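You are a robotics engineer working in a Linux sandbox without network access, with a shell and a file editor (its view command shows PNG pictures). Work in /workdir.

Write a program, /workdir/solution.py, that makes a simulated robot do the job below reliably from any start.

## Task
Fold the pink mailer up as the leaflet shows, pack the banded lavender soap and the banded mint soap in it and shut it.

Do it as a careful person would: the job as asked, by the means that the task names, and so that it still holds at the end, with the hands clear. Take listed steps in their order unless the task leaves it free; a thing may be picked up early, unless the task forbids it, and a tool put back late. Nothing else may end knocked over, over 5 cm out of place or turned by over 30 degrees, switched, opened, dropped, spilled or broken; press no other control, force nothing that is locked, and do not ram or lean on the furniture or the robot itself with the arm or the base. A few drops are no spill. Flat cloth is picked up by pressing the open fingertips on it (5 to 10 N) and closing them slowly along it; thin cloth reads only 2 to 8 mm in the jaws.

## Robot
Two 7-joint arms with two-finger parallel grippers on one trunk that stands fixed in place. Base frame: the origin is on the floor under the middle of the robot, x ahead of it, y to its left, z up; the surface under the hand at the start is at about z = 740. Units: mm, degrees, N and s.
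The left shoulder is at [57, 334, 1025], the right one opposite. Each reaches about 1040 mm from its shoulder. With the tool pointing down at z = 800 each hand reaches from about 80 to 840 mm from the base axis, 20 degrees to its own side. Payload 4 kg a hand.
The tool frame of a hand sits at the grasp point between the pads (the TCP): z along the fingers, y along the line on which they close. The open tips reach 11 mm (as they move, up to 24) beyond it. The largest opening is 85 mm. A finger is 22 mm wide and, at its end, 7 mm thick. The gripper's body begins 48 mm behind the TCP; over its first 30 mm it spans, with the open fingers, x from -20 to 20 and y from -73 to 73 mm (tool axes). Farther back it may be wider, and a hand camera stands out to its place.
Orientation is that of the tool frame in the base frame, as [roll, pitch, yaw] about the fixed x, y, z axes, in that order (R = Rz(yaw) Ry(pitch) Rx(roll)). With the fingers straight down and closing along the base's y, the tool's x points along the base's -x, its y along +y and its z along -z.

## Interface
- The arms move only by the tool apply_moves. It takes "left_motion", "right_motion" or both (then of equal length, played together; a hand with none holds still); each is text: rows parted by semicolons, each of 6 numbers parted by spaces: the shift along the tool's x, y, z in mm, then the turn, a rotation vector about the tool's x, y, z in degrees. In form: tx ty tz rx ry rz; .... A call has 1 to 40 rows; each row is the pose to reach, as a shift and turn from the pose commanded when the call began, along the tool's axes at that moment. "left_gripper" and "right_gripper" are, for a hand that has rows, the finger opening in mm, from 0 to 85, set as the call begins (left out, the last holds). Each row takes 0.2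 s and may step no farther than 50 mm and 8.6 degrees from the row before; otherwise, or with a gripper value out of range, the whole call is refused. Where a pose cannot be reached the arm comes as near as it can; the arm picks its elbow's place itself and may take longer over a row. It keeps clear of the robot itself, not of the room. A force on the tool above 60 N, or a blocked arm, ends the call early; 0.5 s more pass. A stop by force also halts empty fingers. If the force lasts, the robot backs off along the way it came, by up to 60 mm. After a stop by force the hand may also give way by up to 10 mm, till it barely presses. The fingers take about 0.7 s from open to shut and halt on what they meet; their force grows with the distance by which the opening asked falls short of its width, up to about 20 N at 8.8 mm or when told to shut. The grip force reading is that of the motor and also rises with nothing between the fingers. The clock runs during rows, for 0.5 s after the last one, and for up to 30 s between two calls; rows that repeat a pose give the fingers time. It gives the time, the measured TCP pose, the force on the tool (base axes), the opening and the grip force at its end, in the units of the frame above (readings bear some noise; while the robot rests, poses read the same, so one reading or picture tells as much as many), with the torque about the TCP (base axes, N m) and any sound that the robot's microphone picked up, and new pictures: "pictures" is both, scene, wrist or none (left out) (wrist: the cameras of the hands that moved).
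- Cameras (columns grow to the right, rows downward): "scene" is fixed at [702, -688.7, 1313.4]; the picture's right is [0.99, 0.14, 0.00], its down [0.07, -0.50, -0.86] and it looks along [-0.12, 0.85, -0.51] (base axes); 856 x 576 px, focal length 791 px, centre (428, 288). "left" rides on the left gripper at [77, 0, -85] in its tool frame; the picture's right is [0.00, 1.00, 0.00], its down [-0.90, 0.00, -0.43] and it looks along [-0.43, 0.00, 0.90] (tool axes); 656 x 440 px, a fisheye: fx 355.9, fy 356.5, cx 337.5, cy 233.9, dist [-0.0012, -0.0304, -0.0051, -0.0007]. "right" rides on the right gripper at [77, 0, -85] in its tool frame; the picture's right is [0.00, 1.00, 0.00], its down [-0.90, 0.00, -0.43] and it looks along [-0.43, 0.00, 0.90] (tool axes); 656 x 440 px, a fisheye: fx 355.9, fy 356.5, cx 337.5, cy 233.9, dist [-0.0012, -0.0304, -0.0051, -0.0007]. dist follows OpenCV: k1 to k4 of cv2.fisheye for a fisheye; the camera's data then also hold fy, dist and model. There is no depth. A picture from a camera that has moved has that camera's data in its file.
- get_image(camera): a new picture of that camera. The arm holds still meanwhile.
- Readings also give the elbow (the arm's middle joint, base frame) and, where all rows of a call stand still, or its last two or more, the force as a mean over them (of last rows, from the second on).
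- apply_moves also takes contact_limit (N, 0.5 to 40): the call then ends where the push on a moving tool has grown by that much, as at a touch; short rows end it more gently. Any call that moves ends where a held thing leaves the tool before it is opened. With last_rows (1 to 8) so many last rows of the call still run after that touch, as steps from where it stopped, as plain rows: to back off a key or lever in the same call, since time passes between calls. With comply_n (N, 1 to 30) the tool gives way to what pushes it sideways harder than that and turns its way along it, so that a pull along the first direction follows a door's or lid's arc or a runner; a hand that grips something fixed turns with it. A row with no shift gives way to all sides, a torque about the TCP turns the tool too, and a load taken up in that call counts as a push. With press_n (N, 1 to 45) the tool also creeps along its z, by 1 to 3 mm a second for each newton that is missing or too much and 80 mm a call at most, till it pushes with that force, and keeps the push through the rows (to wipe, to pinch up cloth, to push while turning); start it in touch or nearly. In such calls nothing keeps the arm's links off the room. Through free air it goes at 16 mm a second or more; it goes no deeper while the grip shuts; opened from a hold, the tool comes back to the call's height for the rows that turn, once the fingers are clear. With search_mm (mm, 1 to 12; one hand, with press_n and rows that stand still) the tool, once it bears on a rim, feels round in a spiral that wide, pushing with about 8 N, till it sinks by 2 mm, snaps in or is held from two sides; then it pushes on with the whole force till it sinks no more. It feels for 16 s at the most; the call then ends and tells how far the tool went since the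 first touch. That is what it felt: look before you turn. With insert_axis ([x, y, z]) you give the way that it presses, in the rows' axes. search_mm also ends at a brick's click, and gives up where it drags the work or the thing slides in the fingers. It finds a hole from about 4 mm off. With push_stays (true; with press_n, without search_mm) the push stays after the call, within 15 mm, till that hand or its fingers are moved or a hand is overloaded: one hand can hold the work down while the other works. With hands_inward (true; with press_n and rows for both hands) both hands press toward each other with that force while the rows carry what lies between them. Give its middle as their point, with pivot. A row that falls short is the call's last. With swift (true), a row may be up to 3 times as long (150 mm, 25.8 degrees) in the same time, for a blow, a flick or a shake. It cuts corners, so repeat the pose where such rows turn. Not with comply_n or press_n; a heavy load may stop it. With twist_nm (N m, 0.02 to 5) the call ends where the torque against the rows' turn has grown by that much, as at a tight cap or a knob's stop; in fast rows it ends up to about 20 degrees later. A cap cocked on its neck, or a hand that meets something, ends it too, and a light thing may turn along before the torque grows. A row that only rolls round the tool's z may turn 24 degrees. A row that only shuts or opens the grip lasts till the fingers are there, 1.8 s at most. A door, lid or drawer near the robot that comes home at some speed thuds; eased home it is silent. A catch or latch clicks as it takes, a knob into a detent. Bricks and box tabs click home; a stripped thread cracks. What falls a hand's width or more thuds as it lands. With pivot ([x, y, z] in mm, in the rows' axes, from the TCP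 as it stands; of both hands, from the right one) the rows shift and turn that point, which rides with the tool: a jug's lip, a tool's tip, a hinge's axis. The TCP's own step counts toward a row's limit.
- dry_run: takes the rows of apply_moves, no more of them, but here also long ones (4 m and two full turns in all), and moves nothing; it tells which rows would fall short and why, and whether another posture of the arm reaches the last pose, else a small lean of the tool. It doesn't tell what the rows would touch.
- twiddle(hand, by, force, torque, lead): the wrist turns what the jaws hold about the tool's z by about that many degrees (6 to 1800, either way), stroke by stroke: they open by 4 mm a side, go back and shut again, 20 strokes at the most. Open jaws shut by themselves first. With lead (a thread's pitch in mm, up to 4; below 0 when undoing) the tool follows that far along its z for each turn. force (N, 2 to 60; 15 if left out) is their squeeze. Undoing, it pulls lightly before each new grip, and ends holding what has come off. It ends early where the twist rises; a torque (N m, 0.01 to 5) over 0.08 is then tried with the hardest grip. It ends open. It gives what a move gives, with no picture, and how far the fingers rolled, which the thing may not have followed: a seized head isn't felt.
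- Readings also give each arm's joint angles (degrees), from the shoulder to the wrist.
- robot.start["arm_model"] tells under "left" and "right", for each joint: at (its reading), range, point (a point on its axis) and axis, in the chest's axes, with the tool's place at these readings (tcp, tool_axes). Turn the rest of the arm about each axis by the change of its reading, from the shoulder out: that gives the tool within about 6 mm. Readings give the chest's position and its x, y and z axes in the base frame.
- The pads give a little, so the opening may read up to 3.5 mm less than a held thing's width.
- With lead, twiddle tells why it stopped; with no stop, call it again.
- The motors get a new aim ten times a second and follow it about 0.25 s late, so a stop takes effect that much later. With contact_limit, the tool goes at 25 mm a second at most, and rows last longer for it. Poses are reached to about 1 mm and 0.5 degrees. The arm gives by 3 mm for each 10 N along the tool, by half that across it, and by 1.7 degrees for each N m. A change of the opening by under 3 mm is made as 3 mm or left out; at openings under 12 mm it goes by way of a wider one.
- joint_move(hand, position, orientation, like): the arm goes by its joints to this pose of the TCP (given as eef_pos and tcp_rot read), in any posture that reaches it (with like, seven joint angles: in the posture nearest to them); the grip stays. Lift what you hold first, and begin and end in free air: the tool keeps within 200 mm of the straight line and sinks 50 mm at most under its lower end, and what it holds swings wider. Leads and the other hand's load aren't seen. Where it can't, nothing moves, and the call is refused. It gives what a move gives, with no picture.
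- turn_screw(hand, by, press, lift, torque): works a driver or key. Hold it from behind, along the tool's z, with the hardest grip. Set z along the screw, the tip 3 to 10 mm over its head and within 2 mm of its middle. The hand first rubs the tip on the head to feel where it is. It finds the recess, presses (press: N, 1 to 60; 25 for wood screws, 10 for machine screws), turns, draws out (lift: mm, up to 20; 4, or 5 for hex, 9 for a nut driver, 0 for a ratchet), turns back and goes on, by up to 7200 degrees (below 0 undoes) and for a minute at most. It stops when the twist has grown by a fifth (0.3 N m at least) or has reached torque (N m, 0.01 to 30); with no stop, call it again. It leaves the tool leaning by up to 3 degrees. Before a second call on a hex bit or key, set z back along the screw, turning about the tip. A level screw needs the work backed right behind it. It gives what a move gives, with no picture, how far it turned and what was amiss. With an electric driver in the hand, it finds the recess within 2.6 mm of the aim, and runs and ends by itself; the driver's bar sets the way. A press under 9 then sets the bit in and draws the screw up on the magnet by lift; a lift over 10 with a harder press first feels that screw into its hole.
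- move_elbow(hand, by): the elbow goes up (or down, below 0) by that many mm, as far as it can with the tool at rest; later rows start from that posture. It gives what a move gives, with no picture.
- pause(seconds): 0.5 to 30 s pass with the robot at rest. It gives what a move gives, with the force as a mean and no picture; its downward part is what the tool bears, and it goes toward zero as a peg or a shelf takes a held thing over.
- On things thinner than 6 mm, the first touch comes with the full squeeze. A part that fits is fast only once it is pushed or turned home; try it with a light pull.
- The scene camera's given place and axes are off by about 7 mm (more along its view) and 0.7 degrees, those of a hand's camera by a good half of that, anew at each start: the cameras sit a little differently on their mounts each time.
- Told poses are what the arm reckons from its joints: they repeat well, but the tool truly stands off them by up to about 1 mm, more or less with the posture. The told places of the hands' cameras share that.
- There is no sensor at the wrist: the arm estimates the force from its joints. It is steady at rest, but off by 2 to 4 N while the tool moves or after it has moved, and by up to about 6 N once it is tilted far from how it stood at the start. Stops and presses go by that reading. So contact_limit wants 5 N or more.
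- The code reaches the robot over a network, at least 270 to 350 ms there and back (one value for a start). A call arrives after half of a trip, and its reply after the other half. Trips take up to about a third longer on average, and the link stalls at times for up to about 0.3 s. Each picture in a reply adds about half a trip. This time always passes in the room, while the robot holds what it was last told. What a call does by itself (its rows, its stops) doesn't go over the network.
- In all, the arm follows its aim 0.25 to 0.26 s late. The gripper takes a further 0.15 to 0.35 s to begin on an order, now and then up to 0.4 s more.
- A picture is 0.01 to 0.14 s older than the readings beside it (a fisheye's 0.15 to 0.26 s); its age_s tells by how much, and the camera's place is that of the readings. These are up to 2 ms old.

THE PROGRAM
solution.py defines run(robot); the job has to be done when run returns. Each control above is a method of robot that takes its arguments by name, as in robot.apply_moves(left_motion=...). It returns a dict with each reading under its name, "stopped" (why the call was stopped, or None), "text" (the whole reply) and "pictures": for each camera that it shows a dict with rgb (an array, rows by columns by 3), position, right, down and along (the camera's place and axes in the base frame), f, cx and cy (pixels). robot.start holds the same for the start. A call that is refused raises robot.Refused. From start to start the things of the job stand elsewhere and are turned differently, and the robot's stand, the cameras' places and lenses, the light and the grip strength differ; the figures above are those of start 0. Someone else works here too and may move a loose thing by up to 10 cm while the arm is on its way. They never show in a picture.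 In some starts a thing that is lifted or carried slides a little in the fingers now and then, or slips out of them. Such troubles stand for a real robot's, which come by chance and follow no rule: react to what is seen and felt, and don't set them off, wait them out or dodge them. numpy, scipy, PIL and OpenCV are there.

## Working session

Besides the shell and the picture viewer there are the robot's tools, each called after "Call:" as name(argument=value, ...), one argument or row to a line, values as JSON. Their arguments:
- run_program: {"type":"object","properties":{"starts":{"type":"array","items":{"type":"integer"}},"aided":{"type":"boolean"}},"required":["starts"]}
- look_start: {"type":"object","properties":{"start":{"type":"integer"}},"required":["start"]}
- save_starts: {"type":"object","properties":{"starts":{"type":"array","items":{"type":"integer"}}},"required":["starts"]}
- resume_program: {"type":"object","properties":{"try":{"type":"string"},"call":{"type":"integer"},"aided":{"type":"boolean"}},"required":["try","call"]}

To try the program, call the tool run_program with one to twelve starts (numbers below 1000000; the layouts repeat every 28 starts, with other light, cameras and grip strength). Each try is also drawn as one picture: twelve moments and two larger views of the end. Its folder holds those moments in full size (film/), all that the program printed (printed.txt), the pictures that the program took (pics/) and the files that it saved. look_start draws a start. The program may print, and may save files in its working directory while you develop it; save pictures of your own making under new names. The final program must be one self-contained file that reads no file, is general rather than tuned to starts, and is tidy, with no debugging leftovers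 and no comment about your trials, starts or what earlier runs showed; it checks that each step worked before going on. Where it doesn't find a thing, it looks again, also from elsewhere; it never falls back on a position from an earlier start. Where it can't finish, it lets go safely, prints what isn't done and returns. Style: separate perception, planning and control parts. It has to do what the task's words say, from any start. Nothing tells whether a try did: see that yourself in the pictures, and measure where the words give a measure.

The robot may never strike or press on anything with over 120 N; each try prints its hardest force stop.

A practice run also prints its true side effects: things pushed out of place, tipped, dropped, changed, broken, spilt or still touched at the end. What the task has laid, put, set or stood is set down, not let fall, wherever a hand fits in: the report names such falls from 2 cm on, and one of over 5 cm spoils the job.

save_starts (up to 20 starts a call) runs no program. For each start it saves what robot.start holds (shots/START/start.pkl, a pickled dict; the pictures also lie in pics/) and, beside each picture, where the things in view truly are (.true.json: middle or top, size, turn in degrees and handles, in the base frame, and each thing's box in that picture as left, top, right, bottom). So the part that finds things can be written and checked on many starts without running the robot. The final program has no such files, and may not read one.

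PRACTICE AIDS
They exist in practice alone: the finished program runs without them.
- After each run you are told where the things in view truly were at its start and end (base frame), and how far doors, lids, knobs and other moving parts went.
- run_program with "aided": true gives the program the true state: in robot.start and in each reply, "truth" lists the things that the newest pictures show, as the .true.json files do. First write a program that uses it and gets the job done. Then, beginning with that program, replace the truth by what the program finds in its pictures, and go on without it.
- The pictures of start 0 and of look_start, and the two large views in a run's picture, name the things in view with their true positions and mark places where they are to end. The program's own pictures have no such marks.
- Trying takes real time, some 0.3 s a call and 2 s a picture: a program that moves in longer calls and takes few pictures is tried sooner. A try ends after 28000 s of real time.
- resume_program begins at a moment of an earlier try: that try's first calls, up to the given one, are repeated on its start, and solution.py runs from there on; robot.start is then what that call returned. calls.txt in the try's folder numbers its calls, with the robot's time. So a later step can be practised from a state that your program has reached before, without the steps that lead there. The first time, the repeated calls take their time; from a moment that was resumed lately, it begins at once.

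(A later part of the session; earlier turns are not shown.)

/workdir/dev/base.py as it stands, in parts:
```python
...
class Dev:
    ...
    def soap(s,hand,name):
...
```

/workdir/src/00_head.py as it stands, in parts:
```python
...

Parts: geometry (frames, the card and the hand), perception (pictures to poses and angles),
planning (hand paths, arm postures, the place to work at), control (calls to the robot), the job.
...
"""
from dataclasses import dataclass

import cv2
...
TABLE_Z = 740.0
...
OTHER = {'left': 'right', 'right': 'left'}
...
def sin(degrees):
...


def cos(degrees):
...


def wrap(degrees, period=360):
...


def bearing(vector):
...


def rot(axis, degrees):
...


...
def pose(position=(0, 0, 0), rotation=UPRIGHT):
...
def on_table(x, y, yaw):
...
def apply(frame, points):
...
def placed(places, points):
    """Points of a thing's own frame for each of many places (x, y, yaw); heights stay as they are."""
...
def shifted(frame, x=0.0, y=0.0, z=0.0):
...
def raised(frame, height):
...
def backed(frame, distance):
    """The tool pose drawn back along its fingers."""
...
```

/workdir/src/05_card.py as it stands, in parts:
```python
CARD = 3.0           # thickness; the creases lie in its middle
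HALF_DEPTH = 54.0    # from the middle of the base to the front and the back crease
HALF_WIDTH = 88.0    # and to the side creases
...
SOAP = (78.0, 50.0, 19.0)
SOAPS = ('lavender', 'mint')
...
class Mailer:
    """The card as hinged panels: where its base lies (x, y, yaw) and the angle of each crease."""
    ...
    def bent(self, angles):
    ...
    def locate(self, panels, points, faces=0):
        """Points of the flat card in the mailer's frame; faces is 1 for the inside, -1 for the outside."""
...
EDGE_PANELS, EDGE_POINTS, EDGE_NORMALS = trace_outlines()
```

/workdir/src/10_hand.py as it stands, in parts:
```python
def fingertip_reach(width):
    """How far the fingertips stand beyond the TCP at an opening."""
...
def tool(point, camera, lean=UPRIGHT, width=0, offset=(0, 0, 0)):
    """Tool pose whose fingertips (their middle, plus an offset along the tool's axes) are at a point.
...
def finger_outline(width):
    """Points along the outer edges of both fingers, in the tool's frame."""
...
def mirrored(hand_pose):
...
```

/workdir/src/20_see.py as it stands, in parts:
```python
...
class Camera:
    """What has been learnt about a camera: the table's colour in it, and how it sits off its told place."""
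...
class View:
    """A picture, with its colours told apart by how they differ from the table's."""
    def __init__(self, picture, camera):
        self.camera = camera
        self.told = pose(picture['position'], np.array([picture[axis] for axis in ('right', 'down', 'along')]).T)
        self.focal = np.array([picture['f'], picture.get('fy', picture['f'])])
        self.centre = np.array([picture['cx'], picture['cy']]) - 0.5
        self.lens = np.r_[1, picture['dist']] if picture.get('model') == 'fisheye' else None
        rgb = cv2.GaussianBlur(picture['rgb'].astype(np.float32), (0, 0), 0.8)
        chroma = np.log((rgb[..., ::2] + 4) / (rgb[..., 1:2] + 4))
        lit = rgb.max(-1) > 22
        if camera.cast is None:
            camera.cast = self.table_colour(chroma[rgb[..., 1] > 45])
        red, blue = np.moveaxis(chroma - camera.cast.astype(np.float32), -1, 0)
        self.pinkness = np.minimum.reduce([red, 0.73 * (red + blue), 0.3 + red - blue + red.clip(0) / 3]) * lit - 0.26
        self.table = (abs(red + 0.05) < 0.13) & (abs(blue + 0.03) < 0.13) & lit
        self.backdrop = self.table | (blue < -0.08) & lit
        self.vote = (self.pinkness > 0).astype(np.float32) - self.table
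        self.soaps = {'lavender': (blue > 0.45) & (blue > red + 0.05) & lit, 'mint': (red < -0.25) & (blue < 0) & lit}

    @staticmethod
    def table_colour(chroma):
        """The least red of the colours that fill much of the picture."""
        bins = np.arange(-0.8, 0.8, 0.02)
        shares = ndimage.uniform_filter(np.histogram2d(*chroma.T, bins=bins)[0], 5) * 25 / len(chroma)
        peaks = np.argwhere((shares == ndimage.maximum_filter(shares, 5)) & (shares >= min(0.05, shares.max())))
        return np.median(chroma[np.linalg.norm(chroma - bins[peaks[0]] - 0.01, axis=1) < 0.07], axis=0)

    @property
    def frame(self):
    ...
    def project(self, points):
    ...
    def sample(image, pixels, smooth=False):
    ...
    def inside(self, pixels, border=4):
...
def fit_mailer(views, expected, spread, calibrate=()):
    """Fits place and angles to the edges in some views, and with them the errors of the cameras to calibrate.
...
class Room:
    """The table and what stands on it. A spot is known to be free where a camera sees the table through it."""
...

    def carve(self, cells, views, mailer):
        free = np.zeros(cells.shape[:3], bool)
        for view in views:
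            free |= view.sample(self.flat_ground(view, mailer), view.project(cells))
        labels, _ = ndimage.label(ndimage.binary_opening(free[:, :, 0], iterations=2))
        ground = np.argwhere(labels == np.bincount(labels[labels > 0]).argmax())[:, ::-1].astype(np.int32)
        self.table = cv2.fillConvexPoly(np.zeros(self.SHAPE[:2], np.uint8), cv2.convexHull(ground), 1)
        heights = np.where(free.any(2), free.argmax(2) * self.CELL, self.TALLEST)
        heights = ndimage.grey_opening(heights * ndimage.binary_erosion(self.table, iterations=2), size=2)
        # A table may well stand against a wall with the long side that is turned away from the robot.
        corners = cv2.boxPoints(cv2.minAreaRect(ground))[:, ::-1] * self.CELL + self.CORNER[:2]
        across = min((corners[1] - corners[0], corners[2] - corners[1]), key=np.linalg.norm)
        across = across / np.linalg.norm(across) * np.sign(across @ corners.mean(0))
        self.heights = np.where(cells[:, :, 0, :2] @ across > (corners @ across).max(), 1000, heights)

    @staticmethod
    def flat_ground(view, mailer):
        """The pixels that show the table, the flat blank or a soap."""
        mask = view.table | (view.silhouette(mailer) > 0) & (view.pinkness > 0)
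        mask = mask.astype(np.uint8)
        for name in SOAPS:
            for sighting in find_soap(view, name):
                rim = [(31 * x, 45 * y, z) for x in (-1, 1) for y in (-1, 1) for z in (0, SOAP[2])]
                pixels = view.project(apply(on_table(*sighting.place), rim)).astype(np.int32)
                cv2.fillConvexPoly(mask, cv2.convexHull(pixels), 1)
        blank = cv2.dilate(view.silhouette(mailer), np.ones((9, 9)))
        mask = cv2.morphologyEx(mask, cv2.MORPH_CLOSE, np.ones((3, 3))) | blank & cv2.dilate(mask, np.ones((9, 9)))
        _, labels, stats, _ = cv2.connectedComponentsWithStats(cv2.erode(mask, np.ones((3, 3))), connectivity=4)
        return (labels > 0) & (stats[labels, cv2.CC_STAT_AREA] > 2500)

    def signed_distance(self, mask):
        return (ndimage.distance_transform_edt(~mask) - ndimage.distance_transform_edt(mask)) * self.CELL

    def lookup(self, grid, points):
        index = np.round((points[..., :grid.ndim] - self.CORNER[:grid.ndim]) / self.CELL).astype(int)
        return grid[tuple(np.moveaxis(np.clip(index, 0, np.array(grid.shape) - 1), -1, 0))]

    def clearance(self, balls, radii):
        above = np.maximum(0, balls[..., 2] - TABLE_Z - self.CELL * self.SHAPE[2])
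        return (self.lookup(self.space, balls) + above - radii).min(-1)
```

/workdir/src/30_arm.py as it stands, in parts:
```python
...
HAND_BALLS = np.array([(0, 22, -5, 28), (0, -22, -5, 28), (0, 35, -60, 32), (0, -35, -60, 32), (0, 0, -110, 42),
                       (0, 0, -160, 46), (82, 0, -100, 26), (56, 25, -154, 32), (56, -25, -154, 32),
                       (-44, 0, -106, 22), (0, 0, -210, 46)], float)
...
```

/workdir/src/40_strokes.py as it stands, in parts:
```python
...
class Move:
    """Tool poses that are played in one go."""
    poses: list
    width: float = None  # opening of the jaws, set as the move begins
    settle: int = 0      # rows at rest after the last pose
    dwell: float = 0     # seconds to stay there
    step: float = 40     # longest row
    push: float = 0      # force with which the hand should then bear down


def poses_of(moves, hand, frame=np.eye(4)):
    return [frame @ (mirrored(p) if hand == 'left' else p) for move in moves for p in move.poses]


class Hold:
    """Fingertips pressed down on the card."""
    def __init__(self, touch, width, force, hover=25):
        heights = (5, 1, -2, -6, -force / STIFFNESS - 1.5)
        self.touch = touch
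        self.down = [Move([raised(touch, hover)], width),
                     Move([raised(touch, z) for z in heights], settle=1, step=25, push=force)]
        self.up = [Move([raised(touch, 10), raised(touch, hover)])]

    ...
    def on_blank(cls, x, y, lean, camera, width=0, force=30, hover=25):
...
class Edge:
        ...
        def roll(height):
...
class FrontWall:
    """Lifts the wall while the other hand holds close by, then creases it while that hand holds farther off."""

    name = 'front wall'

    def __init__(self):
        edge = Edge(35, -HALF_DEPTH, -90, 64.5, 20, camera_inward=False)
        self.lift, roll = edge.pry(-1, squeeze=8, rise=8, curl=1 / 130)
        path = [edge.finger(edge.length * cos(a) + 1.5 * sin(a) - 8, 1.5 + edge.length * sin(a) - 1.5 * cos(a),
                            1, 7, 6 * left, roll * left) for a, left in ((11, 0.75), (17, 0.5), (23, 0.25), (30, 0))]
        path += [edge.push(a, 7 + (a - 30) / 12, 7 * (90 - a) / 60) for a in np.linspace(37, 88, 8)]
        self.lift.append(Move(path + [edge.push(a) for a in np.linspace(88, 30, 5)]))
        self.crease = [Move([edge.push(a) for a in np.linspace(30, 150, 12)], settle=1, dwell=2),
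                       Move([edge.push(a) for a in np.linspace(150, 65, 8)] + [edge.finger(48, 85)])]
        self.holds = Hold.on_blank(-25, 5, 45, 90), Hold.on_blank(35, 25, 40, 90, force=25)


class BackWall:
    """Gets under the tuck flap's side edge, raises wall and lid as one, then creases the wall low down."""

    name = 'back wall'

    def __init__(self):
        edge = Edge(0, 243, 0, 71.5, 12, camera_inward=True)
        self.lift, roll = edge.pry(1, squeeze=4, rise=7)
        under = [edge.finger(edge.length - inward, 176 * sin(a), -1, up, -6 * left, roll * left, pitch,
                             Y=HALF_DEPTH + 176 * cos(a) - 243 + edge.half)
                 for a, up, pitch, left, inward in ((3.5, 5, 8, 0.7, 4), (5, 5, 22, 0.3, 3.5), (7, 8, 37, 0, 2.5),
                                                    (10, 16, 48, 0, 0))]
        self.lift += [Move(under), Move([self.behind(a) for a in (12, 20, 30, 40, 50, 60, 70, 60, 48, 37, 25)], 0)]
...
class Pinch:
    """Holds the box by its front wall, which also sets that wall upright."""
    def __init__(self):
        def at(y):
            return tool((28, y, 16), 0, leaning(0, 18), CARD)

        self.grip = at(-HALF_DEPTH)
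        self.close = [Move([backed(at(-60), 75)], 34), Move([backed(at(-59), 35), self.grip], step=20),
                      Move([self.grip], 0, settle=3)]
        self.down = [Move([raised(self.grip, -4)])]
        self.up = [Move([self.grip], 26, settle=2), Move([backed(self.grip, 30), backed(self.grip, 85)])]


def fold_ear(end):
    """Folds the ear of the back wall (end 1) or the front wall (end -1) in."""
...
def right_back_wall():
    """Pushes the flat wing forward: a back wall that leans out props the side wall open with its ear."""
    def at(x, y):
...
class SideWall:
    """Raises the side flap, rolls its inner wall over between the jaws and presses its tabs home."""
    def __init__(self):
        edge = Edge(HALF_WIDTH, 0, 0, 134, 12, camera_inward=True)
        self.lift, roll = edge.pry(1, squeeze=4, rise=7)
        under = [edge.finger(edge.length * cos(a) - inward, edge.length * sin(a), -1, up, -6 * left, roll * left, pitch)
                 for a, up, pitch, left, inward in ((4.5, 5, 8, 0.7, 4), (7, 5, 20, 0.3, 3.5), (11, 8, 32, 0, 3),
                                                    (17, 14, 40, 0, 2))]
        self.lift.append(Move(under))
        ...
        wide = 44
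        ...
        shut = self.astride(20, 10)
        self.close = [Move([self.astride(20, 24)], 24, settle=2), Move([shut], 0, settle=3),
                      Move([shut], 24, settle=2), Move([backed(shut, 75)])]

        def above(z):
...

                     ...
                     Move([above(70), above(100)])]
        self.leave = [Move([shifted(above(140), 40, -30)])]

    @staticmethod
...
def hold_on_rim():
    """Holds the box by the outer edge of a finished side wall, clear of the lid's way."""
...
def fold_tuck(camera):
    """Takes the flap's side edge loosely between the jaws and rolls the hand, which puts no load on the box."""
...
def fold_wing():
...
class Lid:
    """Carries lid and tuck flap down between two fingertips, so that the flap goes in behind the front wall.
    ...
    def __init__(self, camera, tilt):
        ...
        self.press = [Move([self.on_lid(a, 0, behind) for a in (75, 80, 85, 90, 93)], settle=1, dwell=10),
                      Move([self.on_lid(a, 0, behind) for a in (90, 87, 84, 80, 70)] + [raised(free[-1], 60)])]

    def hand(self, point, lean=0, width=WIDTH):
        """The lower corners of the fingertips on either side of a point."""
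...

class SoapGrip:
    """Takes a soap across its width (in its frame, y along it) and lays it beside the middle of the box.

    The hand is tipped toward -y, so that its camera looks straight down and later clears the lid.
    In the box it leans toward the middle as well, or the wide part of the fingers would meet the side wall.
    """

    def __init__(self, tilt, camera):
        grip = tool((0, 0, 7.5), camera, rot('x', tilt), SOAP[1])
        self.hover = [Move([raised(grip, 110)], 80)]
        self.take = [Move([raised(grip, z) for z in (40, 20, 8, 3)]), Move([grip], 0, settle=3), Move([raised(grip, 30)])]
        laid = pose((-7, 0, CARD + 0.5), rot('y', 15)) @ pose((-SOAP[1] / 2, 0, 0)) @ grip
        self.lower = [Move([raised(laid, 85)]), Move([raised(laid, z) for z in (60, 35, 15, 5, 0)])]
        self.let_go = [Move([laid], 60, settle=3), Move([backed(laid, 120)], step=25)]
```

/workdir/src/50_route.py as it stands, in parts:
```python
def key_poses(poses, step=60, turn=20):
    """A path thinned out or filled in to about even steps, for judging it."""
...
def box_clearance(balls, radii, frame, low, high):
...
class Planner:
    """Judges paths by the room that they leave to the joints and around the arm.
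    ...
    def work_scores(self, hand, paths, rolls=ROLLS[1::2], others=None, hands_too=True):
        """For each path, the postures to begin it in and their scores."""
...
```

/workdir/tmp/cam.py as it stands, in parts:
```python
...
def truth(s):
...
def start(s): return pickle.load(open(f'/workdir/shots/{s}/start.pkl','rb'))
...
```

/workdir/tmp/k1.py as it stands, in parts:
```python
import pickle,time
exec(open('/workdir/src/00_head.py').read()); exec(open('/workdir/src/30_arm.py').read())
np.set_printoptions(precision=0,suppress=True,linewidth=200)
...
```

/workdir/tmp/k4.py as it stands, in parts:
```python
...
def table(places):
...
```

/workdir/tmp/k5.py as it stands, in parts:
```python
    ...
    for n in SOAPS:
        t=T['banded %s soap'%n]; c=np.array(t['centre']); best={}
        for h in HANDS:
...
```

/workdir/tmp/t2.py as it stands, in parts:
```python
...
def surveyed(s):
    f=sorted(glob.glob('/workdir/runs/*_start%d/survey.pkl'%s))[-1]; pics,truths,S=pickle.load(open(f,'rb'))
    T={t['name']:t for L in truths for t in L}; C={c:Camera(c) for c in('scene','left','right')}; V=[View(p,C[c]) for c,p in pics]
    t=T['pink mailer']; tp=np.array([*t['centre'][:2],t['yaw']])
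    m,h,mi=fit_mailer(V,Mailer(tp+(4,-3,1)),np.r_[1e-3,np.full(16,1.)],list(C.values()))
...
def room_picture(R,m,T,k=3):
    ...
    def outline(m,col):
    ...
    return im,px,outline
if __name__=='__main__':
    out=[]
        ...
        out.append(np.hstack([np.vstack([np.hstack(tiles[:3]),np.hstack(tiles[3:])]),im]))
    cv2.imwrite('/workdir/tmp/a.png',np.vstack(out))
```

```bash
cd /workdir && python3 - <<'E'
import re
def sub(path,old,new,count=1):
    s=open(path).read(); assert old in s,(path,old); open(path,'w').write(s.replace(old,new,count))
sub('src/00_head.py','from dataclasses import dataclass\n','from dataclasses import dataclass, field, replace\n')
p='src/40_strokes.py'
sub(p,'''def poses_of(moves, hand, frame=np.eye(4)):
    return [frame @ (mirrored(p) if hand == 'left' else p) for move in moves for p in move.poses]
''','''def poses_of(moves):
    return [p for move in moves for p in move.poses]


def on_side(side, moves):
    return [replace(move, poses=[mirrored(p) for p in move.poses]) for move in moves] if side == 'left' else moves
''')
sub(p,'''        self.touch = touch
        self.down = [Move([raised(touch, hover)], width),''','''        self.touch, self.grip = touch, raised(touch, heights[-1])
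        self.down = [Move([raised(touch, hover)], width),''')
sub(p,'''        self.grip = at(-HALF_DEPTH)
        self.close = [Move([backed(at(-60), 75)], 34), Move([backed(at(-59), 35), self.grip], step=20),
                      Move([self.grip], 0, settle=3)]
        self.down = [Move([raised(self.grip, -4)])]
''','''        self.touch = self.grip = at(-HALF_DEPTH)
        self.down = [Move([backed(at(-60), 75)], 34), Move([backed(at(-59), 35), self.grip], step=20),
                     Move([self.grip], 0, settle=3, holds=(0.7, 7)), Move([raised(self.grip, -4)])]
''')
sub(p,'''    push: float = 0      # force with which the hand should then bear down
''','''    push: float = 0      # force with which the hand should then bear down
    holds: tuple = None  # range of the opening at which the jaws should then have something between them
''')
sub(p,"Move([shut], 0, settle=3),\n","Move([shut], 0, settle=3, holds=(3, 16)),\n")
s=open(p).read(); s=s[:s.index('class SoapGrip')]
s+='''class SoapGrip:
    """Takes a soap across its width, or across its length, in a frame whose x is the line on which the jaws close.

    The hand is tipped toward -y, which lengthens its reach and keeps it off the lid.
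    """

    def __init__(self, tilt, camera, size=SOAP[1]):
        self.tilt, self.size = tilt, size
        self.grip = grip = tool((0, 0, 4 + 11 * sin(tilt)), camera, rot('x', tilt), size)
        wide = min(85, size + 30)
        self.hover = [Move([raised(grip, 110)], wide)]
        self.take = [Move([raised(grip, z) for z in (60, 40, 20, 10, 4)], step=25),
                     Move([grip], 0, settle=3, holds=(size - 6, size + 4)), Move([raised(grip, 30)])]
        self.let_go = [Move([grip], wide, settle=3), Move([raised(grip, 30), raised(grip, 70)])]

    def in_box(self):
        """Where the hand lays the soap left of the box's middle; it leans, or its knuckles would meet the side wall."""
        return pose((-12, self.tilt / 5, CARD), rot('y', 18)) @ pose((-self.size / 2, 0, 0)) @ self.grip
'''
open(p,'w').write(s)
p='src/20_see.py'
sub(p,'''        heights = np.where(free.any(2), free.argmax(2) * self.CELL, self.TALLEST)
        heights = ndimage.grey_opening(heights * ndimage.binary_erosion(self.table, iterations=2), size=2)
        # A table may well stand against a wall with the long side that is turned away from the robot.
        corners = cv2.boxPoints(cv2.minAreaRect(ground))[:, ::-1] * self.CELL + self.CORNER[:2]
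''','''        corners = cv2.boxPoints(cv2.minAreaRect(ground))
        top = cv2.fillConvexPoly(np.zeros_like(self.table), np.round(corners).astype(np.int32), 1)
        heights = np.where(free.any(2), free.argmax(2) * self.CELL, self.TALLEST)
        heights = ndimage.grey_opening(heights * ndimage.binary_erosion(top, iterations=3), size=2)
        # A table may well stand against a wall with the long side that is turned away from the robot.
        corners = corners[:, ::-1] * self.CELL + self.CORNER[:2]
''')
E
cat > src/55_steps.py <<'E'


class Stroke:
    """Moves of one hand in the frame of the thing that it works on, with what is needed to judge them."""

    def __init__(self, hand, moves, side=None):
        self.hand, self.moves = hand, on_side(side or hand, moves)
        poses = poses_of(self.moves)
        self.path = key_poses([raised(poses[0], 60)] + poses, 90, 28)
        balls, width = [], 0
        for move in self.moves:
            width = width if move.width is None else move.width
            body = np.vstack([np.pad(finger_outline(width)[::11], ((0, 0), (0, 1))), HAND_BALLS[4:]])
            balls += [np.c_[apply(p, body[:, :3]), body[:, 3]] for p in move.poses]
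        balls = np.vstack(balls)
        self.low = np.unique(np.round(balls[balls[:, 2] - balls[:, 3] < 35] / 5), axis=0) * 5


class Grasp(Stroke):
    """A hold on the mailer by one of the hands."""

    def __init__(self, hand, hold, side=None):
        super().__init__(hand, hold.down, side)
        self.release = on_side(side or hand, hold.up)
        touch, self.grip = on_side(side or hand, [Move([hold.touch, hold.grip])])[0].poses
        width = [move.width for move in hold.down if move.width is not None][-1]
        self.feet = apply(touch, [(0, y * width / 2, fingertip_reach(width)) for y in (-1, 1)])


@dataclass
class Step:
    """A fold, with the ways to make it. A way is a list of grasps, each with the other hand's stroke."""
    crease: str
    ways: list
    angle: float         # at which the crease should come to rest
    least: float         # and the least that will do
    camera: float = -90  # bearing, in the mailer's frame, from which that is best seen
    along: dict = field(default_factory=dict)  # other creases that are set by it

    def is_done(self, mailer):
        return mailer[self.crease] >= self.least

    def result(self, mailer):
        return mailer.bent({**self.along, self.crease: self.angle})


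class Recipe:
    """The steps of the leaflet in their order, and the ways to move the mailer and to pack a soap."""

    def __init__(self):
        def held(grasps, hand, moves):
            return [(grasps[OTHER[hand]], Stroke(hand, moves))]

        self.pinches = pinch = {hand: Grasp(hand, Pinch()) for hand in HANDS}
        rim = {hand: Grasp(hand, hold_on_rim()) for hand in HANDS}
        self.walls = [Step(wall.name, [[(Grasp(OTHER[hand], hold), Stroke(hand, moves))
                                        for hold, moves in zip(wall.holds, (wall.lift, wall.crease))] for hand in HANDS],
                           wall.angle, wall.angle - 18) for wall in (FrontWall(), BackWall())]
        self.box = [Step(f'{hand} {name} ear', [held(pinch, hand, fold_ear(end))], 82, 55, -90 * end)
                    for hand in ('right', 'left') for name, end in (('back', 1), ('front', -1))]
        self.box.append(Step('back wall', [held(pinch, 'left', right_back_wall())], 85, 79))
        side = SideWall().moves
        self.box += [Step(f'{hand} outer wall', [held(grasps, hand, side)], 90, 80,
                          along={f'{hand} wall top': 92, f'{hand} inner wall': 88, f'{hand} front ear': 90,
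                                 f'{hand} back ear': 90, 'front wall': 89, 'back wall': 88})
                     for hand, grasps in (('left', pinch), ('right', rim))]
        self.flaps = [Step('tuck flap', [held(rim, hand, fold_tuck(camera)) for hand in HANDS for camera in (0, 180)], 56, 40)]
        self.flaps += [Step(f'{hand} wing', [held(rim, hand, fold_wing())], 102, 80) for hand in ('right', 'left')]
        self.lid = Step('lid', [[(None, Stroke(hand, Lid(camera, tilt).moves))]
                                for hand in HANDS for camera in (180, 0) for tilt in (30, 12)], 90, 84,
                        along={'tuck flap': 88, 'left wing': 90, 'right wing': 90})
        spots = [('right', 120, 85), ('left', 120, 85)]
        self.presses = [Grasp(hand, Hold.on_blank(x, 0, lean, camera, width, force=16), side)
                        for hand in HANDS for side, x, width in spots for lean in (0, 25, -25) for camera in (0, 180)]
E
cat > src/57_sites.py <<'E'


class Sites:
    """Finds places on the table at which both arms can do some steps, and ways to slide the mailer there."""

    GOOD = 14.0
    GRID = np.stack(np.meshgrid(np.arange(340, 661, 20), np.arange(-600, 601, 30), np.arange(-140, -29, 10)), -1).reshape(-1, 3)
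    BASE = np.array([(x * HALF_WIDTH, y * HALF_DEPTH, 0) for x in (-1, 1) for y in (-1, 1)])

    def __init__(self, planner):
        self.planner, self.room = planner, planner.room

    def reach(self, hand, path, places):
        frames = np.array([on_table(*place) for place in places])
        return self.planner.work_scores(hand, frames[:, None] @ path)[1].max(1)

    def support(self, points, places):
        return self.room.lookup(self.room.to_edge, placed(places, points)).min(-1)

    def stroke_scores(self, stroke, places):
        scores = self.reach(stroke.hand, stroke.path, places)
        return np.minimum(scores, self.support(stroke.feet, places)) if isinstance(stroke, Grasp) else scores

    def way_scores(self, way, places, soaps):
        strokes = [stroke for phase in way for stroke in phase if stroke]
        scores = np.min([self.stroke_scores(stroke, places) for stroke in strokes], axis=0)
        return scores, soaps_met(soaps, np.vstack([stroke.low for stroke in strokes]), places)

    def best_way(self, step, mailer, soaps, grasp):
        """The best way to do a step where the mailer is, keeping to the present grasp if there is little in it."""
        def merit(way):
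            (score,), (met,) = self.way_scores(way, [mailer.place], soaps)
            return min(score, self.GOOD + 4) - 4 * met.sum() + 2 * (way[0][0] is grasp)

        return max(step.ways, key=merit)

    def around(self, mailer, places):
        """Room between the mailer's panels and the things on the table."""
        points = placed(places, mailer.locate(EDGE_PANELS[::4], EDGE_POINTS[::4])) + (0, 0, TABLE_Z)
        return self.room.lookup(self.room.space, points).min(-1)

    def slide(self, mailer, goal, soaps):
        """A way to the goal that keeps the mailer on the table and off the things on it, and the soaps that it meets."""
        middle = mailer.locate(EDGE_PANELS, EDGE_POINTS).mean(0, keepdims=True)
        ends = placed([mailer.place, goal], middle)[:, 0, :2]
        turn = wrap(goal[2] - mailer.place[2])
        share = np.linspace(0, 1, 4 + int(max(abs(turn) / 8, np.linalg.norm(ends[1] - ends[0]) / 20)))
        bulges = [(0, 0)] + [(size * cos(a), size * sin(a)) for size in (40, 90) for a in range(0, 360, 45)]
        paths, costs = [], []
        for total in [turn] + [turn - 360 * np.sign(turn)] * int(abs(turn) > 120):
            for timing in (share, np.clip(2 * share - 1, 0, 1), np.clip(2 * share, 0, 1)):
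                for bulge in bulges:
                    line = ends[0] + np.outer(share, ends[1] - ends[0]) + np.outer(sin(180 * share), bulge)
                    yaws = mailer.place[2] + total * timing
                    paths.append(np.c_[placed(np.c_[line, yaws], -middle)[:, 0, :2], yaws])
                    costs.append(np.linalg.norm(bulge) / 100 + 0.3 * (timing is not share) + abs(total) / 200)
        paths = np.array(paths)
        places, shape = paths.reshape(-1, 3), paths.shape[:2]
        around, under = self.around(mailer, places).reshape(shape), self.support(self.BASE, places).reshape(shape)
        free = (around.min(1) >= min(30, around[0, 0])) & (under.min(1) >= min(0, under[0, 0] - 10))
        met = soaps_met(soaps, lying_part(mailer), places, margin=4).reshape(*shape, -1)[:, 1:].any(1)
        best = np.where(free, np.array(costs) + 4 * met.sum(1), np.inf).argmin()
        return (paths[best], met[best]) if free[best] else (None, None)

    def step_scores(self, steps, places, soaps, floors):
        """The worst of the steps' scores for each place, and the soaps met; places are given up under their floors."""
        scores, met = np.full(len(places), self.GOOD), np.zeros((len(places), len(soaps)), bool)
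        for step in steps:
            alive = np.flatnonzero(scores > floors)
            if not len(alive):
                break
            way_scores, way_met = map(np.array, zip(*(self.way_scores(way, places[alive], soaps) for way in step.ways)))
            best = (np.minimum(way_scores, self.GOOD) - 2 * way_met.sum(-1)).argmax(0), np.arange(len(alive))
            scores[alive] = np.minimum(scores[alive], way_scores[best])
            met[alive] |= way_met[best]
        return scores, met

    def choose(self, mailer, steps, soaps):
        """The way to the best place for the steps, and its score; the way has one place if it is best to stay."""
        places = np.vstack([mailer.place, self.GRID])
        change = places - mailer.place
        costs = 2.5 + np.linalg.norm(change[:, :2], axis=1) / 100 + abs(wrap(change[:, 2])) / 60
        costs[0] = 0
        under = self.support(self.BASE, places)
        limits = np.minimum(self.GOOD, under / 2 + 4)
        near = np.flatnonzero(under > -20)[1:] if under[0] > -20 else np.flatnonzero(under > -20)
        limits[near] = np.minimum(limits[near], self.around(mailer, places[near]) - 20)
        order = np.argsort(costs - limits)
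        best, best_score, best_merit = mailer.place[None], -np.inf, -8.0
        for batch in np.split(order, np.arange(1, len(order), 60)):
            if limits[batch[0]] - costs[batch[0]] <= best_merit:
                break
            scores, met = self.step_scores(steps, places[batch], soaps, best_merit + costs[batch])
            scores = np.minimum(scores, limits[batch])
            merits = scores - costs[batch] - 2 * met.sum(1)
            for i in np.argsort(-merits):
                if merits[i] <= best_merit:
                    break
                path, swept = self.slide(mailer, places[batch[i]], soaps) if batch[i] else (places[:1], met[i])
                if path is not None and merits[i] - 2 * (swept & ~met[i]).sum() > best_merit:
                    best, best_score, best_merit = path, scores[i], merits[i] - 2 * (swept & ~met[i]).sum()
        return best, best_score

    def grasp_to_slide(self, grasps, path):
        """The grasp that takes the mailer farthest along a way, and that part of the way."""
        for share in (1, 0.7, 0.4):
            part = path[:max(2, round(share * len(path)))]
            frames = np.array([on_table(*place) for place in part])

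            def merit(grasp):
                poses = np.concatenate([frames[0] @ grasp.path, frames @ grasp.grip])
                return min(self.planner.work_scores(grasp.hand, poses[None])[1].max(), self.support(grasp.feet, part).min())

            merits = np.minimum([merit(grasp) for grasp in grasps], self.GOOD + 6) - np.arange(len(grasps)) / len(grasps)
            if merits.max() > 5:
                break
        return grasps[merits.argmax()], part, merits.max()


def lying_part(mailer):
    """Points (as balls) of the panels that are low enough to push a soap."""
    points = mailer.locate(EDGE_PANELS[::2], EDGE_POINTS[::2])
    return np.pad(points[points[:, 2] < 25], ((0, 0), (0, 1)))


def soaps_met(soaps, balls, places, margin=8):
    """For each place of some balls, which of the soaps they come near."""
    met = np.zeros((len(places), len(soaps)), bool)
    half = np.array([SOAP[1], SOAP[0], 2 * SOAP[2]]) / 2
    for i, (x, y, yaw) in enumerate(soaps if len(balls) else ()):
        frame = pose((x, y, 0), rot('z', yaw))
        met[:, i] = box_clearance(placed(places, balls[:, :3]), balls[:, 3], frame, -half, half) < margin
    return met
E
python3 - <<'E'
def sub(path,old,new,count=1):
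    s=open(path).read(); assert old in s,(path,old); open(path,'w').write(s.replace(old,new,count))
p='/workdir/src/40_strokes.py'
sub(p,"    name = 'front wall'\n","    name, angle = 'front wall', 86\n")
sub(p,"    name = 'back wall'\n","    name, angle = 'back wall', 78\n")
sub(p,"        self.leave = [Move([shifted(above(140), 40, -30)])]\n","        self.moves = self.lift + self.roll + self.close + self.seat + [Move([shifted(above(140), 40, -30)])]\n")
sub(p,"+ [raised(free[-1], 60)])]\n","+ [raised(free[-1], 60)])]\n        self.moves = self.tuck + self.press\n")
E
cat > tmp/t3.py <<'E'
exec(open('/workdir/tmp/t2.py').read().split("if __name__")[0])
def setup(s):
    if glob.glob('/workdir/runs/*_start%d/survey.pkl'%s): S,T,C,V,m,tp,_=surveyed(s)
    else:
        S=start(s); T=truth(s); C={c:Camera(c) for c in S['pictures']}; V=[View(p,C[c]) for c,p in S['pictures'].items()]
        t=T['pink mailer']; m=Mailer([*t['centre'][:2],t['yaw']]); m,_,_=fit_mailer(V,m,np.r_[1e-3,np.full(16,1.)],list(C.values()))
    soaps=[np.array([*T['banded %s soap'%n]['centre'][:2],T['banded %s soap'%n]['yaw']-90]) for n in SOAPS]
    return S,T,Room(V,m),m,soaps
if __name__=='__main__':
  t=time.time(); K=Recipe(); print('recipe %.1f'%(time.time()-t)); out=[]
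  pin=Step('base',[[(g,None)] for g in K.pinches.values()],0,0)
  for s in map(int,sys.argv[1:]):
    S,T,R,m,soaps=setup(s); P=Planner(S,R); Z=Sites(P); im,px,outline=room_picture(R,m,T,2); t=time.time()
    here=Z.step_scores(K.walls+[pin],m.place[None],soaps,np.array([-99]))
    path,sc=Z.choose(m,K.walls+[pin],soaps); o='%2d %s here %.0f -> %s %.0f'%(s,m.place.round(),here[0][0],path[-1].round(),sc)
    if len(path)>1:
        g,part,me=Z.grasp_to_slide(K.presses,path); o+=' [%s %d/%d %.0f sw%s]'%(g.hand[0],len(part),len(path),me,soaps_met(soaps,lying_part(m),path[1:],4).any(0)*1); m=m.at(path[-1]); outline(m,(0,0,255))
    o+=' m%s %.1fs'%(Z.step_scores(K.walls,m.place[None],soaps,np.array([-99]))[1][0]*1,time.time()-t); t=time.time()
    m=m.bent({'front wall':88,'back wall':78}); steps=K.flaps+[K.lid]+K.box
    path,sc=Z.choose(m,steps,soaps); o+=' | %s %.0f'%(path[-1].round(),sc)
    if len(path)>1:
        g,part,me=Z.grasp_to_slide(list(K.pinches.values()),path); o+=' [%s %d/%d %.0f sw%s]'%(g.hand[0],len(part),len(path),me,soaps_met(soaps,lying_part(m),path[1:],4).any(0)*1); m=m.at(path[-1]); outline(m,(255,0,0))
    o+=' m%s %.1fs'%(Z.step_scores(steps,m.place[None],soaps,np.array([-99]))[1][0]*1,time.time()-t)
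    print(o,flush=True); out.append(cv2.putText(im[40:,40:-40].copy(),str(s),(2,14),0,.5,(0,255,255)))
  out+=[0*out[0]]*(-len(out)%5); cv2.imwrite('/workdir/tmp/a.png',np.vstack([np.hstack(out[i:i+5]) for i in range(0,len(out),5)]))
E
timeout 550 python3 tmp/t3.py 0 24 2 13 19 21 26 16
```

```text
recipe 0.1
 0 [562.  -2. -56.] here -11 -> [540. -30. -50.] 14 [l 5/5 20 sw[0 0]] m[0 0] 0.9s | [520. -60. -80.] 9 [l 7/7 20 sw[0 0]] m[0 0] 12.6s
24 [674.  13. 103.] here -368 -> [580. -30. 240.] 14 [l 21/21 20 sw[0 0]] m[0 0] 1.7s | [560. -90. 280.] 14 [l 9/9 20 sw[0 0]] m[0 0] 3.9s
 2 [405. -72. -88.] here 9 -> [405. -72. -88.] 9 m[0 0] 1.3s | [ 480.  210. -100.] 13 [l 18/18 20 sw[1 0]] m[1 0] 13.3s
13 [574.  48. -24.] here -327 -> [540.  30. -50.] 14 [l 7/7 20 sw[0 0]] m[0 0] 0.9s | [520.   0. -80.] 9 [l 7/7 20 sw[0 0]] m[0 0] 12.8s
19 [ 454. -583.  -44.] here -257 -> [ 420. -360.  -40.] 14 [r 15/15 20 sw[1 0]] m[0 0] 7.3s | [ 440. -300.  -80.] 14 [l 9/9 20 sw[0 0]] m[0 0] 3.2s
21 [554. 363.   9.] here -379 -> [ 480.  330. -140.] 14 [l 22/22 20 sw[0 0]] m[0 0] 6.1s | [ 480.  330. -140.] -inf m[0 0] 16.6s
26 [ 408. -391.  -91.] here 0 -> [ 380. -330. -110.] 14 [l 6/6 20 sw[1 0]] m[0 0] 4.4s | [ 440. -300.  -80.] 14 [l 7/7 20 sw[0 0]] m[0 0] 4.4s
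16 [ 621. -134.  -40.] here -224 -> [ 560. -120.  -50.] 14 [l 6/6 20 sw[0 0]] m[0 0] 1.0s | [ 520. -120.  -80.] 13 [l 7/7 20 sw[0 0]] m[0 0] 9.1s
```

```bash
cd /workdir && cat > tmp/t4.py <<'E'
exec(open('/workdir/tmp/t3.py').read().split("if __name__=='__main__':\n  t=")[0])
K=Recipe(); s=int(sys.argv[1]); S,T,R,m,soaps=setup(s); P=Planner(S,R); Z=Sites(P)
m=m.bent({'front wall':88,'back wall':78}); steps=K.flaps+[K.lid]+K.box
pl=np.array(eval(sys.argv[2]),float)
print('   '.join(''.join(w[0] for w in st.crease.split()) for st in steps))
for p in pl:
    o=''
    for st in steps:
        o+=' %s'%'/'.join('%.0f'%Z.stroke_scores(x,[p])[0] for x in max(st.ways,key=lambda w:Z.way_scores(w,[p],[])[0][0])[0] if x)
    print(p,o,'under %.0f around %.0f'%(Z.support(Z.BASE,[p])[0],Z.around(m,[p])[0]))
E
python3 tmp/t4.py 21 "[(x,y,w) for y in (340,370) for w in (-90,-100,-110,-120) for x in (400,440,480)]"; python3 tmp/t4.py 0 "[(520,-60,-80),(540,-60,-80),(540,-60,-90),(520,-30,-90),(560,-90,-80)]"
```

```text
tf   rw   lw   l   rbe   rfe   lbe   lfe   bw   low   row
[400. 340. -90.]  27/35 27/16 30/8 5 15/20 15/21 43/9 43/20 43/-13 43/-16 27/16 under 30 around 150
[440. 340. -90.]  33/42 33/7 40/13 10 22/8 22/27 42/-0 42/25 42/-13 42/-16 33/19 under 40 around 150
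[480. 340. -90.]  40/49 40/12 40/16 15 29/8 29/32 41/-1 41/31 41/-13 41/-16 40/23 under 40 around 150
[ 400.  340. -100.]  32/22 32/19 36/15 27 20/18 20/23 48/4 48/28 48/-8 48/-16 32/9 under 30 around 140
[ 440.  340. -100.]  39/28 39/11 37/10 21 27/21 27/22 46/4 46/29 46/-8 46/-16 39/12 under 30 around 140
[ 480.  340. -100.]  43/34 43/14 40/0 24 34/15 34/23 40/4 40/28 40/-67 40/-16 43/15 under 30 around 140
[ 400.  340. -110.]  37/12 37/21 32/6 33 24/16 24/14 50/14 50/33 50/-2 50/-16 37/8 under 30 around 150
[ 440.  340. -110.]  41/17 41/10 40/-3 31 31/21 31/19 45/11 45/27 45/-68 45/-16 41/10 under 30 around 150
[ 480.  340. -110.]  38/23 38/8 40/-169 21 39/13 39/24 39/-7 39/27 39/-217 39/-16 38/9 under 30 around 150
[ 400.  340. -120.]  40/4 40/18 40/-3 42 29/14 29/1 46/10 46/27 46/-45 46/-16 40/9 under 30 around 160
[ 440.  340. -120.]  37/10 37/13 45/-160 38 36/25 36/21 42/-2 42/27 42/-193 42/-16 37/12 under 30 around 160
[ 480.  340. -120.]  33/15 33/7 45/-196 29 43/23 43/26 36/-131 36/23 36/-305 36/-22 33/3 under 30 around 160
[400. 370. -90.]  30/37 30/14 36/9 9 18/12 18/20 44/-6 44/25 44/-13 44/-16 30/16 under 60 around 120
[440. 370. -90.]  36/44 36/10 39/9 14 25/7 25/26 38/-11 38/21 38/-13 38/-16 36/19 under 67 around 120
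[480. 370. -90.]  40/49 40/4 35/9 19 31/14 31/31 32/-16 32/18 32/-13 32/-16 40/20 under 70 around 120
[ 400.  370. -100.]  35/25 35/3 39/10 22 23/17 23/20 44/-11 44/19 44/-13 44/-16 35/9 under 60 around 110
[ 440.  370. -100.]  33/31 33/8 39/4 22 29/16 29/25 38/-11 38/15 38/-15 38/-16 33/14 under 60 around 110
[ 480.  370. -100.]  32/35 32/11 38/-15 21 36/13 36/26 31/-11 31/14 31/-154 31/-16 32/13 under 60 around 110
[ 400.  370. -110.]  38/16 38/1 43/1 31 27/19 27/14 42/-1 42/19 42/-14 42/-16 38/11 under 60 around 120
[ 440.  370. -110.]  35/21 35/10 43/-14 22 34/11 34/25 36/-1 36/14 36/-155 36/-16 35/10 under 60 around 120
[ 480.  370. -110.]  34/26 34/6 40/-154 19 41/12 41/28 29/-53 29/13 29/-272 29/-16 34/0 under 60 around 120
[ 400.  370. -120.]  38/4 38/20 47/-10 37 31/14 31/1 38/4 38/13 38/-157 38/-16 38/1 under 60 around 130
[ 440.  370. -120.]  35/14 35/15 46/-212 29 38/27 38/21 32/-16 32/13 32/-229 32/-16 35/-11 under 60 around 130
[ 480.  370. -120.]  31/19 31/11 40/-229 25 45/25 45/31 26/-165 26/13 26/-336 26/-111 31/-47 under 60 around 130
tf   rw   lw   l   rbe   rfe   lbe   lfe   bw   low   row
[520. -60. -80.]  22/33 39/19 22/12 25 35/28 35/28 40/16 40/17 40/12 40/20 39/31 under 10 around 141
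[540. -60. -80.]  36/30 41/23 36/15 25 40/24 40/32 44/19 44/21 44/5 44/22 41/31 under 22 around 122
[540. -60. -90.]  48/30 48/17 28/12 23 47/23 47/23 40/9 40/28 40/-8 40/22 48/30 under 22 around 151
[520. -30. -90.]  44/34 44/15 36/8 25 41/21 41/20 38/5 38/22 38/-13 38/28 44/27 under 28 around 156
[560. -90. -80.]  28/24 46/15 28/20 28 43/16 43/36 46/22 46/24 46/8 46/24 46/32 under 14 around 100
```

View /workdir/tmp/a.png

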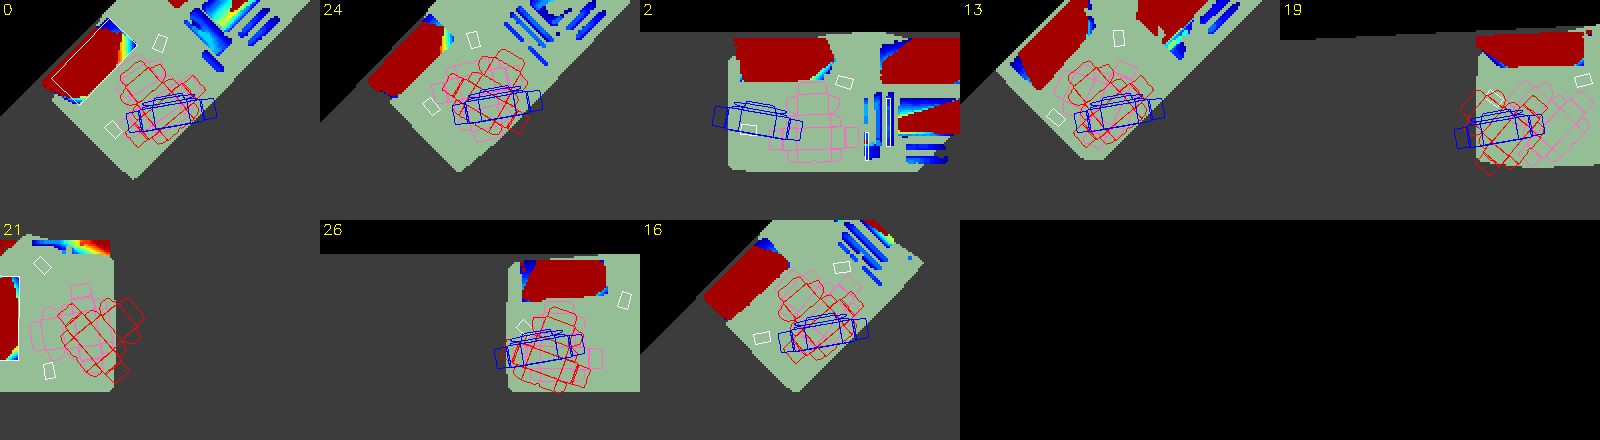

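```bash
cd /workdir && cat > tmp/ed.py <<'E'
def sub(path,old,new,count=1):
    path='/workdir/'+path; s=open(path).read(); assert old in s,(path,old); open(path,'w').write(s.replace(old,new,count))
def cut(path,first,last,new):
    path='/workdir/'+path; s=open(path).read(); a=s.index(first); b=s.index(last,a) if last else len(s); open(path,'w').write(s[:a]+new+s[b:])
E
python3 - <<'E'
exec(open('/workdir/tmp/ed.py').read())
p='src/20_see.py'
sub(p,"        lit = rgb.max(-1) > 22\n","        self.grey, lit = rgb.mean(-1), rgb.max(-1) > 22\n")
cut(p,"    def carve(self","    @staticmethod\n    def flat_ground",'''    def carve(self, cells, views, mailer):
        free, ground = np.zeros(cells.shape[:3], bool), np.zeros(cells.shape[:2], bool)
        for view in views:
            mask = self.flat_ground(view, mailer)
            seen = view.sample(mask, view.project(cells))
            free |= seen
            # The table's side has the colour of its top, so a spot must pass a little lower down as well.
            ground |= seen[:, :, 0] & view.sample(mask, view.project(cells[:, :, 0] - (0, 0, 25)))
        labels, _ = ndimage.label(ndimage.binary_opening(ground, iterations=2))
        ground = np.argwhere(labels == np.bincount(labels[labels > 0]).argmax())[:, ::-1].astype(np.int32)
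        self.table = cv2.fillConvexPoly(np.zeros(self.SHAPE[:2], np.uint8), cv2.convexHull(ground), 1)
        corners = cv2.boxPoints(cv2.minAreaRect(ground))
        top = cv2.fillConvexPoly(np.zeros_like(self.table), np.round(corners).astype(np.int32), 1)
        heights = np.where(free.any(2), free.argmax(2) * self.CELL, self.TALLEST)
        self.heights = ndimage.grey_opening(heights * ndimage.binary_erosion(top, iterations=3), size=2)
        spots = cells[:, :, 0, :2]
        self.trim_leaflet(spots, views, mailer.place[:2])
        # A table may well stand against a wall with the long side that is turned away from the robot.
        corners = corners[:, ::-1] * self.CELL + self.CORNER[:2]
        across = min((corners[1] - corners[0], corners[2] - corners[1]), key=np.linalg.norm)
        across = across / np.linalg.norm(across) * np.sign(across @ corners.mean(0))
        self.heights[spots @ across > (corners @ across).max()] = 1000

    def trim_leaflet(self, spots, views, near):
        """Cuts the nearest tall block back to the leaning board on which the views agree, if there is one."""
        distances = np.where(self.heights >= self.TALLEST, np.linalg.norm(spots - near, axis=-1), np.inf)
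        if distances.min() > 700:
            return
        labels, _ = ndimage.label(self.heights > 0)
        block = labels == labels.flat[distances.argmin()]
        corners = cv2.approxPolyDP(cv2.convexHull(spots[block].astype(np.float32)), 14, True)[:, 0]
        sides = [side for side in zip(corners, np.roll(corners, 1, axis=0)) if np.linalg.norm(side[1] - side[0]) > 250]
        if not sides:
            return
        first, last = min(sides, key=lambda side: np.linalg.norm(np.mean(side, axis=0) - near))
        back = (last - first)[::-1] * (1, -1) / np.linalg.norm(last - first)
        back *= np.sign(back @ (first - near))
        foot = np.pad(np.linspace(first, last, 70)[8:-8], ((0, 0), (0, 1))) + (0, 0, TABLE_Z)

        def agreement(lean):
            face = foot + np.arange(20, 220, 5)[:, None, None] * np.r_[back * sin(lean), cos(lean)]
            prints = []
            for view in views:
                pixels = view.project(face)
                if view.inside(pixels).mean() > 0.8:
                    grey = np.log(view.sample(view.grey, pixels) + 10)
                    detail = np.clip(ndimage.gaussian_filter(grey, 1.5) - ndimage.gaussian_filter(grey, 5), -0.15, 0.15)
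                    prints.append(detail.ravel())
            return np.sort(np.triu(np.corrcoef(prints), 1).ravel())[-2:].mean() if len(prints) > 1 else 0

        score, lean = max((agreement(lean), lean) for lean in range(4, 50, 2))
        self.debug = score, lean, bearing(last - first), np.linalg.norm(last - first)
        if score > 0.4:
            face = ((spots - first) @ back + 15) * cos(lean) / sin(lean)
            self.heights[block] = np.clip(face, 20, self.heights)[block]

''')
sub(p,"        return (ndimage.distance_transform_edt(~mask) - ndimage.distance_transform_edt(mask)) * self.CELL\n",
"        cells = np.where(mask, 0.5 - ndimage.distance_transform_edt(mask), ndimage.distance_transform_edt(~mask) - 0.5)\n        return cells * self.CELL\n")
E
cat > tmp/t5.py <<'E'
exec(open('/workdir/tmp/t3.py').read().split("if __name__=='__main__':\n  t=")[0])
out=[]
for s in map(int,sys.argv[1:]):
    S,T,R,m,soaps=setup(s); print(s,np.round(getattr(R,'debug',[0]),2).tolist(),T.get('leaflet',{}).get('yaw',''),end=' | ')
    out.append(cv2.putText(room_picture(R,m,T,2)[0][20:,40:-40].copy(),str(s),(2,14),0,.5,(0,255,255)))
out+=[0*out[0]]*(-len(out)%5); cv2.imwrite('/workdir/tmp/a.png',np.vstack([np.hstack(out[i:i+5]) for i in range(0,len(out),5)]))
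E
python3 tmp/t5.py 0 24 1 2 3 4 8 9 13 15 19 20 21 22 26
```

```text
0 [0.89, 24.0, 136.97, 410.37] -44.0 | 24 [0.95, 28.0, 133.88, 360.69]  | 1 [0.0, 48.0, 136.97, 410.37]  | 2 [0.11, 40.0, 178.21, 320.16]  | 3 [0.0, 48.0, 136.04, 388.97] -43.0 | 4 [0.15, 38.0, 132.95, 396.23]  | 8 [0.08, 4.0, 90.0, 410.0]  | 9 [0]  | 13 [0.0, 48.0, 139.97, 326.5]  | 15 [0] -42.0 | 19 [0.0, 48.0, 91.4, 410.12]  | 20 [0.0, 48.0, 95.86, 392.05]  | 21 [0] -1.0 | 22 [0.17, 24.0, 91.43, 400.12]  | 26 [0.11, 18.0, 95.44, 421.9]  | 
```

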